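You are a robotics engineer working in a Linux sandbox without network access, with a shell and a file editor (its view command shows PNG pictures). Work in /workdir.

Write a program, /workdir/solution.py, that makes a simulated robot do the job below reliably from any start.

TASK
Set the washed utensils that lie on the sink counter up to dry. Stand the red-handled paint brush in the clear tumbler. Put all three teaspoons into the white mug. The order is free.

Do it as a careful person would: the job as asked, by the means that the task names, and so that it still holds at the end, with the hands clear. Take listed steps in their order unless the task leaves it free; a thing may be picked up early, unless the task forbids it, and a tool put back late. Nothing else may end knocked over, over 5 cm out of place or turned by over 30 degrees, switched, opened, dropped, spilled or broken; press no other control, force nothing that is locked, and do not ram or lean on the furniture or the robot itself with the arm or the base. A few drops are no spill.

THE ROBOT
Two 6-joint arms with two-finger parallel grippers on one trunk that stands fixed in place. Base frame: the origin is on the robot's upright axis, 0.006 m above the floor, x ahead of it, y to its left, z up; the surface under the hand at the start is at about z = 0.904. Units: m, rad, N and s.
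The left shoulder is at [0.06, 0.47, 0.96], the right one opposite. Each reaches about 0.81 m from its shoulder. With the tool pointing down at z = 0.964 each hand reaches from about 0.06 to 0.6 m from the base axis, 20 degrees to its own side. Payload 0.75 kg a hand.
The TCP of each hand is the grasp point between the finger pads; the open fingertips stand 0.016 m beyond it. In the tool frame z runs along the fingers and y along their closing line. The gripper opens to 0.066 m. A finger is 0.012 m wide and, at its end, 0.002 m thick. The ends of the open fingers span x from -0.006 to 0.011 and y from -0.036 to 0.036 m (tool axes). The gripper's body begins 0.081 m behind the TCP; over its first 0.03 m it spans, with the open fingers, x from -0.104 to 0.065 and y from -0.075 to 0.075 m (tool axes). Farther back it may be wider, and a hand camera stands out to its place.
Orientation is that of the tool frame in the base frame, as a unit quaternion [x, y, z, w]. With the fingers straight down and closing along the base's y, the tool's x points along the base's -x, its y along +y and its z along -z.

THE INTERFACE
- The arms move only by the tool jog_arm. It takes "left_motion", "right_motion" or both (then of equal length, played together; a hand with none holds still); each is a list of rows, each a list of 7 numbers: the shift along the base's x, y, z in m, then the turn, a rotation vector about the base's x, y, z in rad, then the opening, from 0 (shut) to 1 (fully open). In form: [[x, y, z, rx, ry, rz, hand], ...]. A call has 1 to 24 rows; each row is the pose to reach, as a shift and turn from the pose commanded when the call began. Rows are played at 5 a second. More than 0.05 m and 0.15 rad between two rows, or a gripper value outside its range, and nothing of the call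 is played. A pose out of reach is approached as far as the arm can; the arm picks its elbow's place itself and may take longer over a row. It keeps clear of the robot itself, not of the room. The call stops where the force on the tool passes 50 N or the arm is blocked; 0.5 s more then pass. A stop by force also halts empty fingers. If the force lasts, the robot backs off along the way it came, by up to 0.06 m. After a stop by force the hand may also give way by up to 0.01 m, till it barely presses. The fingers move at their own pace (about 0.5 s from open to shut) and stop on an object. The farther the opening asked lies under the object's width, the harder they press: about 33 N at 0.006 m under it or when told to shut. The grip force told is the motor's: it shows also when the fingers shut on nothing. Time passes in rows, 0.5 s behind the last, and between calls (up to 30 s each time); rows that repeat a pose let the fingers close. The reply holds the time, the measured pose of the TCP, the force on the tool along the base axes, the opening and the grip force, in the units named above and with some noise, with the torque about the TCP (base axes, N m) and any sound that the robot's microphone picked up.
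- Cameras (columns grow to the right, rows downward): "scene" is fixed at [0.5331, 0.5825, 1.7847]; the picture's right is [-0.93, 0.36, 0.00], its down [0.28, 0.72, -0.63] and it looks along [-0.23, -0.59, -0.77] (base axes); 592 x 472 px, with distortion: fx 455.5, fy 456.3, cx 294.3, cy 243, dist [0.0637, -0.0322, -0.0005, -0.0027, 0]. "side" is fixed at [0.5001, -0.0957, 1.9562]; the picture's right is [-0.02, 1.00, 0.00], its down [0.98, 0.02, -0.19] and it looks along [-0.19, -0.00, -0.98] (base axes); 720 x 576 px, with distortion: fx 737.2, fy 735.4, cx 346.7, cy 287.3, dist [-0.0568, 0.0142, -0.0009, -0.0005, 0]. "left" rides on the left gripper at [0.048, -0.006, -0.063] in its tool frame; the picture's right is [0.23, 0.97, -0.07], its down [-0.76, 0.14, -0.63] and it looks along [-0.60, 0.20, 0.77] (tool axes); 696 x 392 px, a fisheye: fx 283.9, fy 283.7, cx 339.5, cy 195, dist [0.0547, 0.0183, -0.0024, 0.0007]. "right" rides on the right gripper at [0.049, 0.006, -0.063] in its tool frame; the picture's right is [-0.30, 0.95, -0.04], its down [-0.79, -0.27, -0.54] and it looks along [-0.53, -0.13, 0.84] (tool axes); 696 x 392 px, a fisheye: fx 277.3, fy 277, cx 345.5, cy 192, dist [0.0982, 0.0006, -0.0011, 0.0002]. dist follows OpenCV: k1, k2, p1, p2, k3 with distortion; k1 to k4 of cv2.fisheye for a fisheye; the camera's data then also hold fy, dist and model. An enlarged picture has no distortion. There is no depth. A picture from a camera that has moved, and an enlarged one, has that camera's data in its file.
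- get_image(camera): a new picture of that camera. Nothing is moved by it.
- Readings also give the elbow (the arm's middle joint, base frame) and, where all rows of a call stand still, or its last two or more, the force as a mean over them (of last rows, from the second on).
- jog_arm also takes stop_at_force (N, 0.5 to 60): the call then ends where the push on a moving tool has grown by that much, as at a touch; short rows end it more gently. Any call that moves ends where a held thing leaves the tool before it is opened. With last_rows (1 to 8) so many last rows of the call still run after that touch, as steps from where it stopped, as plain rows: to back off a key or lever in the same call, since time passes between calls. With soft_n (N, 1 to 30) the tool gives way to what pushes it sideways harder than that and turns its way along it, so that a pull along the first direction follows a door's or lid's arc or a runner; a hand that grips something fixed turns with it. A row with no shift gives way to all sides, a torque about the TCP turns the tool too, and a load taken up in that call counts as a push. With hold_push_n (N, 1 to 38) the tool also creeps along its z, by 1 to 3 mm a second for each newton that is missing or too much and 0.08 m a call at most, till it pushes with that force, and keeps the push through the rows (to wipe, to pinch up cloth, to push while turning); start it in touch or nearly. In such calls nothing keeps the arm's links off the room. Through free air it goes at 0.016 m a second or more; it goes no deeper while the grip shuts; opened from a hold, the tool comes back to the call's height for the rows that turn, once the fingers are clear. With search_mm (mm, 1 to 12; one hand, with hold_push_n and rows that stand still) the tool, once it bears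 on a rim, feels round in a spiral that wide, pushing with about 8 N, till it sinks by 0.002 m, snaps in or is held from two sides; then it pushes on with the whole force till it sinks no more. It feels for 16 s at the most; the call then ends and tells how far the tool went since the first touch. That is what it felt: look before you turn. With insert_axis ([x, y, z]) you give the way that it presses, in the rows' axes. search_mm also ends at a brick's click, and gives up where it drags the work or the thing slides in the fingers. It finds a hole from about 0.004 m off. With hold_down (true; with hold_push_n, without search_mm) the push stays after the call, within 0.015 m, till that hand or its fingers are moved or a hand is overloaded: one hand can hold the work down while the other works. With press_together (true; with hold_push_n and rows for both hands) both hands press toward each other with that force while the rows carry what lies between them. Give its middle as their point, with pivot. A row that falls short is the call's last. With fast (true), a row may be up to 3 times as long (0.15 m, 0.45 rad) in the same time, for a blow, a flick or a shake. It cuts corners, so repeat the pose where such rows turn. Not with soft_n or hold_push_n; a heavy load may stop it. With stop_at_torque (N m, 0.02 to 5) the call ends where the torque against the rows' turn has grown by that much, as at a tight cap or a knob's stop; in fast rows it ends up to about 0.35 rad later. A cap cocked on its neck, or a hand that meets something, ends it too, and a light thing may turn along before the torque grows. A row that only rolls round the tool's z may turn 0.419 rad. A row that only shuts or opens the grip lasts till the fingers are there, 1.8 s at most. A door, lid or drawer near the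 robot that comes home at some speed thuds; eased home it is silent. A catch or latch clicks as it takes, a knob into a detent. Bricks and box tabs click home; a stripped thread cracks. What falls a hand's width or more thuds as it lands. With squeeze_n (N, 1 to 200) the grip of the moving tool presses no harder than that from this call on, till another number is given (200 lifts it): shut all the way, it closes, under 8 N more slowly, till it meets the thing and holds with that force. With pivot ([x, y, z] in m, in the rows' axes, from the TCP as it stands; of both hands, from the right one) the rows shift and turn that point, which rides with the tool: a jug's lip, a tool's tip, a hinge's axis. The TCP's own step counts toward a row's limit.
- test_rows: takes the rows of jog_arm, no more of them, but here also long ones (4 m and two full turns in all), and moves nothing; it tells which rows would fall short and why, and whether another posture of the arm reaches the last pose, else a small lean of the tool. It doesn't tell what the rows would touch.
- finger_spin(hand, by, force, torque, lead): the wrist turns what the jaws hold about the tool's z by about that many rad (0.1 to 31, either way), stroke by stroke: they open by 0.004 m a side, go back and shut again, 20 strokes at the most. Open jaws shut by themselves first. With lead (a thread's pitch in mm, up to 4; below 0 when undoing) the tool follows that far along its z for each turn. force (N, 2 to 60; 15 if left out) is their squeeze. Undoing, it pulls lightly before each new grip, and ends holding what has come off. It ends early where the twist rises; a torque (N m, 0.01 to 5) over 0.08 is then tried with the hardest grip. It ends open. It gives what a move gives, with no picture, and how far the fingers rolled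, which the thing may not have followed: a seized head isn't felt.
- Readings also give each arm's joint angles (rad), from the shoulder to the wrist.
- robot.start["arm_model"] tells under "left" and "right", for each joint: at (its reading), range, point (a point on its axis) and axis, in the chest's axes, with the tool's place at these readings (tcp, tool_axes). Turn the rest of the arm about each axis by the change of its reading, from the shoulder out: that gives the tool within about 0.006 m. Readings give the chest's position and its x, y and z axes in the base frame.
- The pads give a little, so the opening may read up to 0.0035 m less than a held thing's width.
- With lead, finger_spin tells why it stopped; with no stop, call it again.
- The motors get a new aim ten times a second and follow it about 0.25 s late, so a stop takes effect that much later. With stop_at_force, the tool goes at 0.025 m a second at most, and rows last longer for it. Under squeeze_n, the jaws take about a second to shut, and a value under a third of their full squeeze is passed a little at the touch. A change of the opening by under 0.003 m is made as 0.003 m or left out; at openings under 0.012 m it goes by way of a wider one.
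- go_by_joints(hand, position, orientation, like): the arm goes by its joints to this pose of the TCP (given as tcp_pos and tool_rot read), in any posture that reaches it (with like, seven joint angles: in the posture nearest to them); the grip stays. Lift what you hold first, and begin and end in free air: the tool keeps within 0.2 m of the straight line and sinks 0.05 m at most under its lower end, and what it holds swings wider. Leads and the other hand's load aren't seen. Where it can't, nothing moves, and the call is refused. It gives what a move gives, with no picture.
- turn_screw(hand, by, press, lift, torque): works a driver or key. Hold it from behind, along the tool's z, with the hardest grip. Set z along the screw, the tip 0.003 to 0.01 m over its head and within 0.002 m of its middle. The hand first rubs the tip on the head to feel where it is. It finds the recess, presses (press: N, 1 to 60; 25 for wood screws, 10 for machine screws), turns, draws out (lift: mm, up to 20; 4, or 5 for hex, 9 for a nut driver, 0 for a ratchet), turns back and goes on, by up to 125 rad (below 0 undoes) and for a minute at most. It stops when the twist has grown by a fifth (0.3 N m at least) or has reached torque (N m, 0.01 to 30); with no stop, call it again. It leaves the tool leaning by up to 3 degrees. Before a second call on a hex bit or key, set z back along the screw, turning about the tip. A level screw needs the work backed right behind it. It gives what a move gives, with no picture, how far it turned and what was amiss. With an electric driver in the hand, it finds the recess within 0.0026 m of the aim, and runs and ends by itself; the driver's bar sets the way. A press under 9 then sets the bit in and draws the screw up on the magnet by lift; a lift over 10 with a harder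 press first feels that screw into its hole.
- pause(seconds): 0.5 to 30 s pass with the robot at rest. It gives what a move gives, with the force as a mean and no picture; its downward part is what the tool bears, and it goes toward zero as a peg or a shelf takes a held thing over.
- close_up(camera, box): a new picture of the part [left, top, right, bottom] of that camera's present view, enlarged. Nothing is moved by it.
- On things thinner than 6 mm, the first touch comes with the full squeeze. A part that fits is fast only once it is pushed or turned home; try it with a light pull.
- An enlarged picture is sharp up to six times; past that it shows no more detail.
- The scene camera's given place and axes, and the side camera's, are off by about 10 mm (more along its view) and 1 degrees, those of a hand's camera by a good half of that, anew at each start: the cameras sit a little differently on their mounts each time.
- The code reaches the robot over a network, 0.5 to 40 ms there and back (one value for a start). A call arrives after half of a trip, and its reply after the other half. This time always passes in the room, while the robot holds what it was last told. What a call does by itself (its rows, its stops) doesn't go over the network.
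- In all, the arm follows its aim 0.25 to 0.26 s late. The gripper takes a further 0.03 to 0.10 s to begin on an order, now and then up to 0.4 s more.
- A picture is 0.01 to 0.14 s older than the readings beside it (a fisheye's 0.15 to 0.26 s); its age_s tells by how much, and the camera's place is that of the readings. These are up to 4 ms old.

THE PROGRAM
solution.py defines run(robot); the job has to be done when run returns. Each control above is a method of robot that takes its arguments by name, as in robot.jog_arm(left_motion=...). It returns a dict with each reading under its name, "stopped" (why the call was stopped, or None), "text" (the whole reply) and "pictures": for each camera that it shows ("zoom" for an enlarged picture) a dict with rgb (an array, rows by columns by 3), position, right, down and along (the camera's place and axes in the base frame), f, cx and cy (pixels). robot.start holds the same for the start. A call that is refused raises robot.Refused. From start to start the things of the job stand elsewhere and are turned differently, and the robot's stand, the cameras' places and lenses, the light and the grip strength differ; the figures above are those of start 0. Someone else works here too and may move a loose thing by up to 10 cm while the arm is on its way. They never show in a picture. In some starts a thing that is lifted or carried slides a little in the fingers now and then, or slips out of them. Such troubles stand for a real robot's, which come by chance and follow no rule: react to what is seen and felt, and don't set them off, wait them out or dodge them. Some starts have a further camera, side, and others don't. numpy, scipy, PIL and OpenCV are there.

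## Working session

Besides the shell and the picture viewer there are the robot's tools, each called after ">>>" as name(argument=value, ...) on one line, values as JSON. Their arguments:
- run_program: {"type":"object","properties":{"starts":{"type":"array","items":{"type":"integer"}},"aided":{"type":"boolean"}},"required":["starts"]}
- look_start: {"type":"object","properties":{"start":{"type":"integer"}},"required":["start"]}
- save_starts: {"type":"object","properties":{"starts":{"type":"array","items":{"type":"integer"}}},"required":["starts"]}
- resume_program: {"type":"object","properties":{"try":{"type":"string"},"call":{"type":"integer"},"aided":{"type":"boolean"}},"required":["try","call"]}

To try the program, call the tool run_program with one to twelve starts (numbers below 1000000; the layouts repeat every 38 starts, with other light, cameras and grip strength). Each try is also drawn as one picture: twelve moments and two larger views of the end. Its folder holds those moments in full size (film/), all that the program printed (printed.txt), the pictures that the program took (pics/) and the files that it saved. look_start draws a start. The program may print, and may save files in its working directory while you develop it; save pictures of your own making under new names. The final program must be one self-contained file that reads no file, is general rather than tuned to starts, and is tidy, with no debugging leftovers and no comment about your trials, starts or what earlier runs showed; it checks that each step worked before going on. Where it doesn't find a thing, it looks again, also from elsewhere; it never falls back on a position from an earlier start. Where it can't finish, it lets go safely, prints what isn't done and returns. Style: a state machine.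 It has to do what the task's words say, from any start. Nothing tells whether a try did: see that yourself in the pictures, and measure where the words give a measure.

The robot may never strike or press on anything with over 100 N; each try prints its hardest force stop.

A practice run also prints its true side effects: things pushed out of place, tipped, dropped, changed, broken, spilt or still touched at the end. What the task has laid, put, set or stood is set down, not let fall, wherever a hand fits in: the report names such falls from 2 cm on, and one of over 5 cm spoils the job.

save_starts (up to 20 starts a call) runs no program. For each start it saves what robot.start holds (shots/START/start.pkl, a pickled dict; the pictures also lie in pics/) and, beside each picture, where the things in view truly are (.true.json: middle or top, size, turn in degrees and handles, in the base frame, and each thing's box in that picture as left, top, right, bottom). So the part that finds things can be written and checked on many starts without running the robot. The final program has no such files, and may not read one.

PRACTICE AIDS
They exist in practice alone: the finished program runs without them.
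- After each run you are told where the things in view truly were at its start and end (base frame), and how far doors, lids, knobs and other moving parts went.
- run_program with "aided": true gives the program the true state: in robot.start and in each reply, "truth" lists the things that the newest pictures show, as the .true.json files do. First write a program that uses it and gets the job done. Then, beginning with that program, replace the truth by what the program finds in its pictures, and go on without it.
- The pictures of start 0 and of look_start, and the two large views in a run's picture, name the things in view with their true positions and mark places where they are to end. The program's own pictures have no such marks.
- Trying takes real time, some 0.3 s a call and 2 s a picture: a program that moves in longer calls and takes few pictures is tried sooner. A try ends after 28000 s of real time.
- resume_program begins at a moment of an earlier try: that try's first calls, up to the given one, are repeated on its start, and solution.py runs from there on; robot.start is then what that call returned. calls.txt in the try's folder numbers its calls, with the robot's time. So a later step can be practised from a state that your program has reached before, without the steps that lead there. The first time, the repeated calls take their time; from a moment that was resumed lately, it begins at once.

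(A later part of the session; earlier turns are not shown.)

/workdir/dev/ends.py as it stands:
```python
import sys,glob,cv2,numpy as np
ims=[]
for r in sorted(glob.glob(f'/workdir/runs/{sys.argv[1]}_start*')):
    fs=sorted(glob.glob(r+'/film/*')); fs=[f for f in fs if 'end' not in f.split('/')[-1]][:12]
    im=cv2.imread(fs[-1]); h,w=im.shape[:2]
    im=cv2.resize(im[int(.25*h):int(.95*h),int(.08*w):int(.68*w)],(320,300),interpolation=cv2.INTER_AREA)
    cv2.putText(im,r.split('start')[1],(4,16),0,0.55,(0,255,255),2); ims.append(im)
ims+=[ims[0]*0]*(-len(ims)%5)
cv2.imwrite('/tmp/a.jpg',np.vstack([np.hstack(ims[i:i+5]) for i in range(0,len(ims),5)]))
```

View /tmp/ends036.jpg

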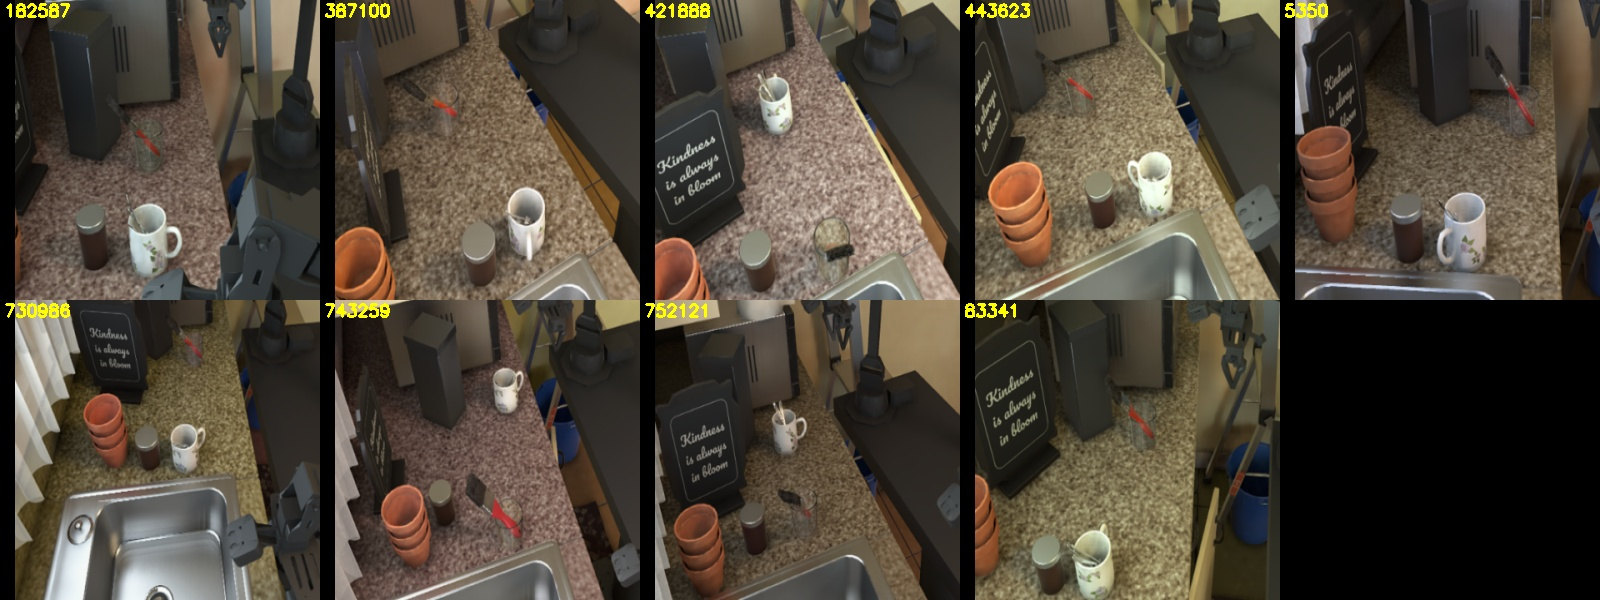

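>>> run_program(starts=[382273,599759,394354,231195,600339,589561,220439,72119,320134,29618])

```text
start 382273: the program ran to its end; ended at 588 s after 355 calls; force stops 0; side effects: none; picture: runs/037_start382273/film.png
truly, at the start (base frame, m): teaspoon middle [0.406, -0.137, 0.925], turned 86.0 degrees; transfer-wrapped mug middle [0.425, -0.322, 0.965], turned -58.0 degrees; teaspoon middle [0.49, -0.152, 0.925], turned -83.0 degrees; teaspoon middle [0.363, -0.132, 0.925], turned -93.0 degrees; paint brush middle [0.557, -0.185, 0.926], turned 97.0 degrees; tumbler middle [0.503, 0.001, 0.961], turned 80.0 degrees; tall steel canister lid middle [0.604, -0.427, 1.194], turned -124.0 degrees; paper towel roll middle [0.398, -0.6, 1.338], turned 176.0 degrees; tall steel canister middle [0.604, -0.427, 1.061], turned -124.0 degrees; microwave door middle [0.323, -0.714, 1.069], turned to 0.0 degrees (shut 0.0, open 100.0); chalkboard sign middle [0.701, -0.235, 1.076], turned -124.0 degrees
truly, at the end (base frame, m): teaspoon middle [0.409, -0.32, 0.982], turned 122.0 degrees; transfer-wrapped mug middle [0.425, -0.321, 0.965], turned -58.0 degrees; teaspoon middle [0.416, -0.313, 0.98], turned 117.0 degrees; teaspoon middle [0.424, -0.305, 0.98], turned -133.0 degrees; paint brush middle [0.526, 0.029, 1.015], turned 50.0 degrees; tumbler middle [0.504, 0.004, 0.961], turned 80.0 degrees; tall steel canister lid middle [0.604, -0.427, 1.194], turned -124.0 degrees; paper towel roll middle [0.398, -0.6, 1.338], turned 176.0 degrees; tall steel canister middle [0.604, -0.427, 1.061], turned -124.0 degrees; microwave door middle [0.323, -0.714, 1.069], turned to 0.0 degrees (shut 0.0, open 100.0)
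truly, parts that move: microwave door turns from 0 (shut) to 100 (open) degrees: 0 at the start, 0 to 0 on the way, 0 at the end; spoon drawer slides from 0 (shut) to 351 (open) mm: 0 at the start, 0 to 0 on the way, 0 at the end
Step GRASP was cut short: stopped in row 7 (right hand): the held thing left the tool; the commanded pose is now the measured one
Step GRASP was cut short: stopped in row 6 (right hand): the held thing left the tool; the commanded pose is now the measured one
Done.

start 599759: the program ran to its end; ended at 504 s after 296 calls; force stops 0; side effects: none; picture: runs/037_start599759/film.png
truly, at the start (base frame, m): teaspoon middle [0.406, -0.132, 0.916], turned -90.0 degrees; transfer-wrapped mug middle [0.419, 0.033, 0.956], turned 78.0 degrees; teaspoon middle [0.475, -0.144, 0.916], turned -76.0 degrees; teaspoon middle [0.34, -0.2, 0.916], turned -118.0 degrees; paint brush middle [0.555, -0.125, 0.917], turned -83.0 degrees; tumbler middle [0.519, -0.285, 0.952], turned -96.0 degrees; tall steel canister lid middle [0.629, -0.393, 1.175], turned 166.0 degrees; paper towel roll middle [0.432, -0.569, 1.343], turned -179.0 degrees; tall steel canister middle [0.629, -0.393, 1.047], turned 166.0 degrees; tap spout middle [0.707, 0.634, 1.181], turned to 0.0 degrees (shut 0.0, open 60.0)
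truly, at the end (base frame, m): teaspoon middle [0.408, 0.006, 0.973], turned -92.0 degrees; transfer-wrapped mug middle [0.426, 0.016, 0.956], turned 78.0 degrees; teaspoon middle [0.422, 0.003, 0.972], turned -63.0 degrees; teaspoon middle [0.427, 0.009, 0.972], turned -62.0 degrees; paint brush middle [0.553, -0.277, 1.007], turned 11.0 degrees; tumbler middle [0.52, -0.285, 0.952], turned -96.0 degrees; tall steel canister lid middle [0.629, -0.393, 1.175], turned 166.0 degrees; tall steel canister middle [0.629, -0.393, 1.047], turned 166.0 degrees; paper towel roll middle [0.432, -0.569, 1.343], turned -179.0 degrees; tap spout middle [0.707, 0.634, 1.181], turned to 0.0 degrees (shut 0.0, open 60.0)
truly, parts that move: tap spout turns from 0 (shut) to 60 (open) degrees: 0 at the start, 0 to 0 on the way, 0 at the end; spoon drawer slides from 0 (shut) to 351 (open) mm: 0 at the start, 0 to 0 on the way, 0 at the end; microwave door turns from 0 (shut) to 100 (open) degrees: 0 at the start, 0 to 0 on the way, 0 at the end
Done.

start 394354: the program ran to its end; ended at 482 s after 290 calls; force stops 0; side effects: none; picture: runs/037_start394354/film.png
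truly, at the start (base frame, m): teaspoon middle [0.468, -0.175, 0.924], turned -95.0 degrees; transfer-wrapped mug middle [0.492, 0.011, 0.964], turned -62.0 degrees; teaspoon middle [0.517, -0.167, 0.924], turned -85.0 degrees; teaspoon middle [0.603, -0.162, 0.924], turned -93.0 degrees; paint brush middle [0.346, -0.231, 0.925], turned -83.0 degrees; tumbler middle [0.497, -0.351, 0.961], turned -13.0 degrees; tall steel canister lid middle [0.632, -0.403, 1.203], turned 157.0 degrees; tall steel canister middle [0.632, -0.403, 1.065], turned 157.0 degrees; tap spout middle [0.682, 0.605, 1.189], turned to 0.0 degrees (shut 0.0, open 60.0); paper towel roll middle [0.494, -0.614, 1.339], turned -175.0 degrees
truly, at the end (base frame, m): teaspoon middle [0.495, 0.034, 0.98], turned -106.0 degrees; transfer-wrapped mug middle [0.492, 0.011, 0.964], turned -62.0 degrees; teaspoon middle [0.49, 0.031, 0.978], turned -176.0 degrees; teaspoon middle [0.48, 0.033, 0.978], turned -89.0 degrees; paint brush middle [0.523, -0.323, 1.018], turned 49.0 degrees; tumbler middle [0.498, -0.348, 0.961], turned -13.0 degrees; tall steel canister lid middle [0.632, -0.403, 1.203], turned 157.0 degrees; tall steel canister middle [0.632, -0.403, 1.065], turned 157.0 degrees; tap spout middle [0.682, 0.605, 1.189], turned to 0.0 degrees (shut 0.0, open 60.0); paper towel roll middle [0.494, -0.614, 1.339], turned -175.0 degrees
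truly, parts that move: tap spout turns from 0 (shut) to 60 (open) degrees: 0 at the start, 0 to 0 on the way, 0 at the end; spoon drawer slides from 0 (shut) to 351 (open) mm: 0 at the start, 0 to 0 on the way, 0 at the end; microwave door turns from 0 (shut) to 100 (open) degrees: 0 at the start, 0 to 0 on the way, 0 at the end; microwave turntable turns from 0 (shut) to 90 (open) degrees: 0 at the start, 0 to 0 on the way, 0 at the end
Done.

start 231195: the program ran to its end; ended at 394 s after 223 calls; force stops 0; side effects: none; picture: runs/037_start231195/film.png
truly, at the start (base frame, m): teaspoon middle [0.447, 0.647, 0.908], turned -58.0 degrees; transfer-wrapped mug middle [0.638, 0.493, 0.948], turned -7.0 degrees; teaspoon middle [0.449, 0.741, 0.908], turned 115.0 degrees; teaspoon middle [0.537, 0.705, 0.908], turned -39.0 degrees; paint brush middle [0.42, 0.538, 0.91], turned -44.0 degrees; tumbler middle [0.312, 0.722, 0.946], turned 27.0 degrees
truly, at the end (base frame, m): teaspoon middle [0.618, 0.486, 0.964], turned 119.0 degrees; transfer-wrapped mug middle [0.638, 0.493, 0.948], turned -7.0 degrees; teaspoon middle [0.629, 0.488, 0.964], turned -171.0 degrees; teaspoon middle [0.612, 0.491, 0.963], turned 70.0 degrees; paint brush middle [0.34, 0.743, 1.004], turned 35.0 degrees; tumbler middle [0.312, 0.722, 0.946], turned 27.0 degrees
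truly, parts that move: spoon drawer slides from 0 (shut) to 351 (open) mm: 0 at the start, 0 to 0 on the way, 0 at the end; microwave door turns from 0 (shut) to 100 (open) degrees: 0 at the start, 0 to 0 on the way, 0 at the end; microwave turntable turns from 0 (shut) to 90 (open) degrees: 0 at the start, 0 to 0 on the way, 0 at the end
Done.

start 600339: the program ran to its end; ended at 513 s after 296 calls; force stops 0; side effects: none; picture: runs/037_start600339/film.png
truly, at the start (base frame, m): teaspoon middle [0.454, -0.085, 0.916], turned -66.0 degrees; transfer-wrapped mug middle [0.543, -0.26, 0.956], turned -7.0 degrees; teaspoon middle [0.516, -0.115, 0.916], turned -84.0 degrees; teaspoon middle [0.587, -0.124, 0.916], turned -107.0 degrees; paint brush middle [0.367, -0.19, 0.917], turned 105.0 degrees; tumbler middle [0.511, 0.074, 0.954], turned 76.0 degrees; tap spout middle [0.666, 0.676, 1.181], turned to 0.0 degrees (shut 0.0, open 60.0); tall steel canister lid middle [0.693, -0.32, 1.187], turned -175.0 degrees; paper towel roll middle [0.515, -0.548, 1.332], turned -173.0 degrees
truly, at the end (base frame, m): teaspoon middle [0.537, -0.251, 0.974], turned -153.0 degrees; transfer-wrapped mug middle [0.543, -0.26, 0.956], turned -7.0 degrees; teaspoon middle [0.534, -0.26, 0.972], turned -158.0 degrees; teaspoon middle [0.53, -0.263, 0.971], turned 170.0 degrees; paint brush middle [0.511, 0.109, 1.012], turned 93.0 degrees; tumbler middle [0.511, 0.074, 0.954], turned 76.0 degrees; tap spout middle [0.666, 0.676, 1.181], turned to 0.0 degrees (shut 0.0, open 60.0); tall steel canister lid middle [0.693, -0.32, 1.187], turned -175.0 degrees; paper towel roll middle [0.515, -0.548, 1.332], turned -173.0 degrees
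truly, parts that move: tap spout turns from 0 (shut) to 60 (open) degrees: 0 at the start, 0 to 0 on the way, 0 at the end; spoon drawer slides from 0 (shut) to 351 (open) mm: 0 at the start, 0 to 0 on the way, 0 at the end; microwave door turns from 0 (shut) to 100 (open) degrees: 0 at the start, 0 to 0 on the way, 0 at the end; microwave turntable turns from 0 (shut) to 90 (open) degrees: 0 at the start, 0 to 0 on the way, 0 at the end; little fan switch turns from -22 (shut) to 22 (open) degrees: -22 at the start, -22 to -22 on the way, -22 at the end
Done.

start 589561: the program ran to its end; ended at 576 s after 360 calls; force stops 0; side effects: none; picture: runs/037_start589561/film.png
truly, at the start (base frame, m): teaspoon middle [0.411, -0.106, 0.927], turned -77.0 degrees; transfer-wrapped mug middle [0.447, 0.088, 0.967], turned 114.0 degrees; teaspoon middle [0.489, -0.139, 0.927], turned -103.0 degrees; teaspoon middle [0.54, -0.13, 0.927], turned -80.0 degrees; paint brush middle [0.315, -0.071, 0.928], turned -110.0 degrees; tumbler middle [0.496, -0.271, 0.965], turned 88.0 degrees; paper towel roll middle [0.405, -0.572, 1.356], turned 178.0 degrees; tall steel canister lid middle [0.648, -0.377, 1.207], turned 137.0 degrees; tall steel canister middle [0.648, -0.377, 1.069], turned 137.0 degrees
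truly, at the end (base frame, m): teaspoon middle [0.466, 0.074, 0.983], turned 172.0 degrees; transfer-wrapped mug middle [0.447, 0.088, 0.967], turned 114.0 degrees; teaspoon middle [0.461, 0.078, 0.982], turned -169.0 degrees; teaspoon middle [0.453, 0.078, 0.981], turned -93.0 degrees; paint brush middle [0.531, -0.257, 1.023], turned 23.0 degrees; tumbler middle [0.499, -0.271, 0.965], turned 88.0 degrees; paper towel roll middle [0.405, -0.572, 1.356], turned 178.0 degrees; tall steel canister lid middle [0.648, -0.377, 1.207], turned 137.0 degrees; tall steel canister middle [0.648, -0.377, 1.069], turned 137.0 degrees
truly, parts that move: spoon drawer slides from 0 (shut) to 351 (open) mm: 0 at the start, 0 to 0 on the way, 0 at the end; microwave door turns from 0 (shut) to 100 (open) degrees: 0 at the start, 0 to 0 on the way, 0 at the end; microwave turntable turns from 0 (shut) to 90 (open) degrees: 0 at the start, 0 to 0 on the way, 0 at the end
Step SET_DOWN was cut short: stopped in row 7 (right hand): the held thing left the tool; the commanded pose is now the measured one
Step CARRY was cut short: stopped in row 4 (right hand): the held thing left the tool; the commanded pose is now the measured one
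Done.

start 220439: the program ran to its end; ended at 673 s after 420 calls; force stops 0; side effects: none; picture: runs/037_start220439/film.png
truly, at the start (base frame, m): teaspoon middle [0.514, -0.042, 0.922], turned -75.0 degrees; transfer-wrapped mug middle [0.573, 0.099, 0.962], turned 26.0 degrees; teaspoon middle [0.587, -0.114, 0.922], turned -82.0 degrees; teaspoon middle [0.693, -0.099, 0.922], turned 94.0 degrees; paint brush middle [0.476, -0.157, 0.924], turned 103.0 degrees; tumbler middle [0.61, -0.297, 0.96], turned -165.0 degrees
truly, at the end (base frame, m): teaspoon middle [0.567, 0.094, 0.979], turned -134.0 degrees; transfer-wrapped mug middle [0.573, 0.099, 0.962], turned 26.0 degrees; teaspoon middle [0.566, 0.102, 0.98], turned -124.0 degrees; teaspoon middle [0.559, 0.095, 0.978], turned -127.0 degrees; paint brush middle [0.63, -0.266, 1.018], turned 58.0 degrees; tumbler middle [0.611, -0.296, 0.96], turned -165.0 degrees
truly, parts that move: spoon drawer slides from 0 (shut) to 351 (open) mm: 67 at the start, 67 to 67 on the way, 67 at the end; microwave door turns from 0 (shut) to 100 (open) degrees: 0 at the start, 0 to 0 on the way, 0 at the end; microwave turntable turns from 0 (shut) to 90 (open) degrees: 0 at the start, 0 to 0 on the way, 0 at the end
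Done.

start 72119: the program ran to its end; ended at 426 s after 244 calls; force stops 0; side effects: none; picture: runs/037_start72119/film.png
truly, at the start (base frame, m): teaspoon middle [0.404, -0.133, 0.915], turned -76.0 degrees; transfer-wrapped mug middle [0.44, -0.025, 0.954], turned 175.0 degrees; teaspoon middle [0.457, -0.159, 0.915], turned -73.0 degrees; teaspoon middle [0.508, -0.138, 0.915], turned 92.0 degrees; paint brush middle [0.331, -0.142, 0.916], turned 84.0 degrees; tumbler middle [0.466, -0.301, 0.952], turned -96.0 degrees; tap spout middle [0.669, 0.616, 1.18], turned to 0.0 degrees (shut 0.0, open 60.0); tall steel canister lid middle [0.649, -0.387, 1.181], turned 159.0 degrees; paper towel roll middle [0.431, -0.594, 1.342], turned -177.0 degrees; tall steel canister middle [0.649, -0.387, 1.049], turned 159.0 degrees; chalkboard sign middle [0.682, -0.17, 1.073], turned -137.0 degrees
truly, at the end (base frame, m): teaspoon middle [0.462, -0.014, 0.972], turned -133.0 degrees; transfer-wrapped mug middle [0.44, -0.025, 0.954], turned 175.0 degrees; teaspoon middle [0.452, -0.017, 0.97], turned -103.0 degrees; teaspoon middle [0.458, -0.021, 0.971], turned -80.0 degrees; paint brush middle [0.492, -0.274, 1.008], turned 47.0 degrees; tumbler middle [0.467, -0.298, 0.952], turned -95.0 degrees; tap spout middle [0.669, 0.616, 1.18], turned to 0.0 degrees (shut 0.0, open 60.0); tall steel canister lid middle [0.649, -0.387, 1.181], turned 159.0 degrees; paper towel roll middle [0.431, -0.594, 1.342], turned -177.0 degrees; tall steel canister middle [0.649, -0.387, 1.049], turned 159.0 degrees
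truly, parts that move: tap spout turns from 0 (shut) to 60 (open) degrees: 0 at the start, 0 to 0 on the way, 0 at the end; microwave door turns from 0 (shut) to 100 (open) degrees: 0 at the start, 0 to 0 on the way, 0 at the end; spoon drawer slides from 0 (shut) to 351 (open) mm: 0 at the start, 0 to 0 on the way, 0 at the end
Done.

start 320134: the program ran to its end; ended at 438 s after 254 calls; force stops 0; side effects: none; picture: runs/037_start320134/film.png
truly, at the start (base frame, m): teaspoon middle [0.399, -0.396, 0.909], turned 71.0 degrees; transfer-wrapped mug middle [0.52, -0.484, 0.948], turned 93.0 degrees; teaspoon middle [0.668, -0.291, 0.909], turned -94.0 degrees; teaspoon middle [0.548, -0.371, 0.909], turned 167.0 degrees; paint brush middle [0.483, -0.238, 0.91], turned 14.0 degrees; tumbler middle [0.413, -0.17, 0.946], turned -173.0 degrees; silk rose sprig middle [0.294, 0.813, 1.039], turned -88.0 degrees; silk rose sprig middle [0.356, 0.806, 1.074], turned 2.0 degrees; silk rose sprig middle [0.301, 0.867, 1.047], turned -178.0 degrees; square vase middle [0.325, 0.835, 0.991], turned -177.0 degrees; silk rose sprig middle [0.358, 0.857, 1.038], turned 92.0 degrees
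truly, at the end (base frame, m): teaspoon middle [0.529, -0.505, 0.963], turned -163.0 degrees; transfer-wrapped mug middle [0.52, -0.484, 0.948], turned 93.0 degrees; teaspoon middle [0.514, -0.506, 0.963], turned 62.0 degrees; teaspoon middle [0.515, -0.513, 0.965], turned 107.0 degrees; paint brush middle [0.439, -0.147, 1.002], turned 47.0 degrees; tumbler middle [0.413, -0.17, 0.946], turned -173.0 degrees; silk rose sprig middle [0.294, 0.813, 1.039], turned -88.0 degrees; silk rose sprig middle [0.356, 0.806, 1.074], turned 2.0 degrees; silk rose sprig middle [0.301, 0.867, 1.047], turned -178.0 degrees; square vase middle [0.325, 0.835, 0.991], turned -177.0 degrees; silk rose sprig middle [0.358, 0.857, 1.038], turned 92.0 degrees
truly, parts that move: spoon drawer slides from 0 (shut) to 351 (open) mm: 37.6 at the start, 37.6 to 37.6 on the way, 37.6 at the end; microwave door turns from 0 (shut) to 100 (open) degrees: 0 at the start, 0 to 0 on the way, 0 at the end
Done.

start 29618: the program ran to its end; ended at 413 s after 233 calls; force stops 0; side effects: none; picture: runs/037_start29618/film.png
truly, at the start (base frame, m): teaspoon middle [0.433, -0.177, 0.923], turned -74.0 degrees; transfer-wrapped mug middle [0.431, 0.015, 0.963], turned -172.0 degrees; teaspoon middle [0.496, -0.22, 0.923], turned -69.0 degrees; teaspoon middle [0.597, -0.151, 0.923], turned 86.0 degrees; paint brush middle [0.347, -0.224, 0.924], turned 91.0 degrees; tumbler middle [0.474, -0.333, 0.959], turned -81.0 degrees; tap spout middle [0.686, 0.573, 1.188], turned to 0.0 degrees (shut 0.0, open 60.0); tall steel canister lid middle [0.668, -0.429, 1.183], turned 161.0 degrees
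truly, at the end (base frame, m): teaspoon middle [0.428, 0.0, 0.978], turned -12.0 degrees; transfer-wrapped mug middle [0.419, 0.004, 0.963], turned -171.0 degrees; teaspoon middle [0.446, 0.009, 0.978], turned -134.0 degrees; teaspoon middle [0.438, 0.022, 0.98], turned -155.0 degrees; paint brush middle [0.504, -0.313, 1.013], turned 37.0 degrees; tumbler middle [0.476, -0.33, 0.959], turned -81.0 degrees; tap spout middle [0.686, 0.573, 1.188], turned to 0.0 degrees (shut 0.0, open 60.0); tall steel canister lid middle [0.668, -0.429, 1.183], turned 161.0 degrees
truly, parts that move: tap spout turns from 0 (shut) to 60 (open) degrees: 0 at the start, 0 to 0 on the way, 0 at the end; spoon drawer slides from 0 (shut) to 351 (open) mm: 0 at the start, 0 to 0 on the way, 0 at the end; microwave door turns from 0 (shut) to 100 (open) degrees: 0 at the start, 0 to 0 on the way, 0 at the end
Done.
```

```bash
cd /workdir/dev && python3 ends.py 037 && cp /tmp/a.jpg /tmp/ends037.jpg; cd /workdir && md5sum solution.py runs/037_start29618/solution.py runs/036_start5350/solution.py; head -40 solution.py; echo ...; grep -nE '#' solution.py | grep -iE 'start|trial|run |earlier|debug|todo' | head; grep -nE 'print\(|open\(|pickle|imwrite|imread|truth' solution.py
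```

```text
c77e5fc3e6793e2b62d2e2d163a81e94  solution.py
c77e5fc3e6793e2b62d2e2d163a81e94  runs/037_start29618/solution.py
c77e5fc3e6793e2b62d2e2d163a81e94  runs/036_start5350/solution.py
"""Puts the three teaspoons into the mug and stands the paint brush in the tumbler.

The hand camera surveys the counter. The stone's speckle ties its pictures together, which calibrates
the arm and shows where the counter is bare; the things themselves are found by their outlines.
Places are given in the counter frame: the base frame, raised so that the counter top is z = 0.
"""
from copy import copy
from dataclasses import dataclass, replace
from enum import Enum, auto
from functools import lru_cache
from itertools import combinations, product

import cv2
import numpy as np
from scipy import ndimage, optimize
from scipy.spatial import cKDTree
from scipy.spatial.transform import Rotation

MM = 0.001
UP = np.array([0.0, 0.0, 1.0])
ROUGH_COUNTER_HEIGHT = 0.904
FULL_OPENING = 0.066
FINGERTIP = 0.016
HOVER = 0.06            # distance of the last look before a grasp
RELEASE_GAP = 0.014     # how much wider than the utensil the fingers open to let go


# ---------------------------------------------------------------- geometry

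def frame(position, axes=np.eye(3)):
    """Poses (4 x 4) from positions and rotation matrices."""
    position, axes = np.asarray(position, float), np.asarray(axes, float)
    pose = np.zeros(np.broadcast_shapes(position.shape[:-1], axes.shape[:-2]) + (4, 4))
    pose[..., :3, :3], pose[..., :3, 3], pose[..., 3, 3] = axes, position, 1.0
    return pose


def turn(axis, angle):
    """Rotation matrices about the axis "x", "y" or "z"."""
    angle = np.asarray(angle, float)
...
1438:        print("Not done: " + "; ".join(self.left_to_do()) if self.left_to_do() else "Done.")
1444:            print(f"Step {state.name} was cut short: {trouble}")
```

View /tmp/ends037.jpg

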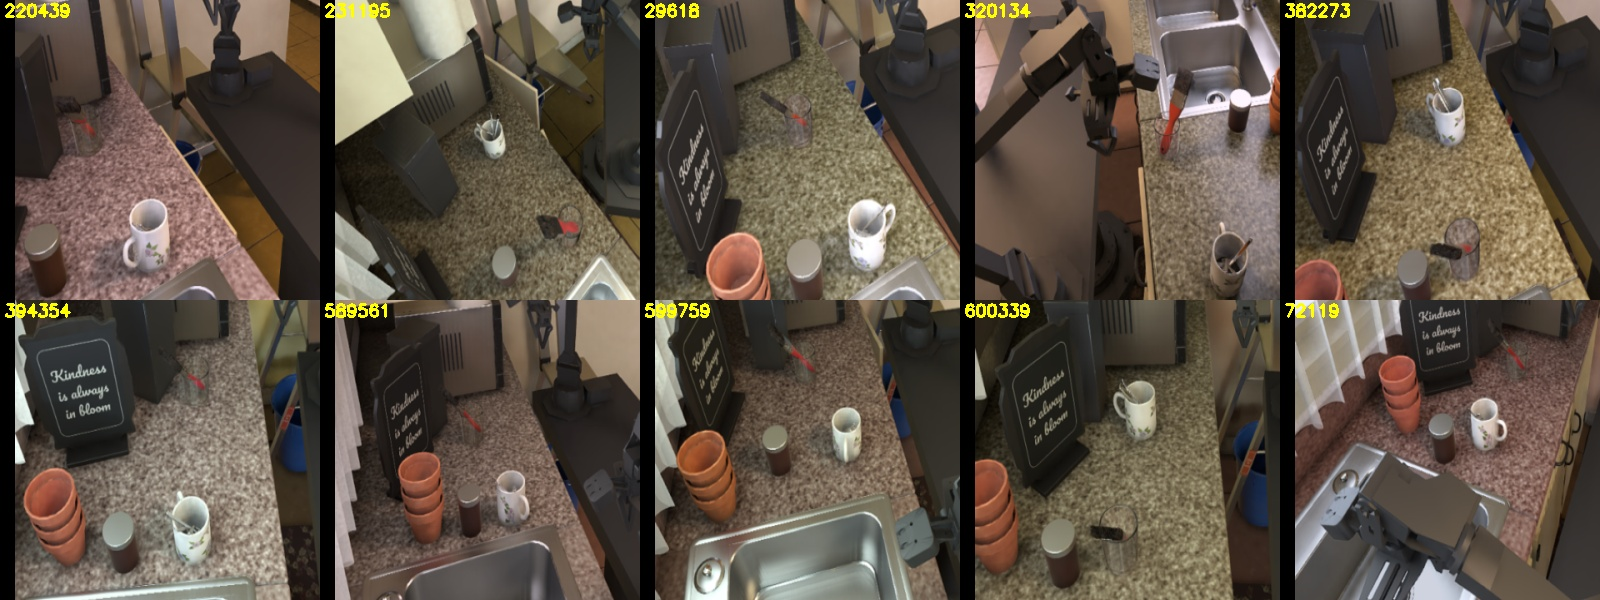

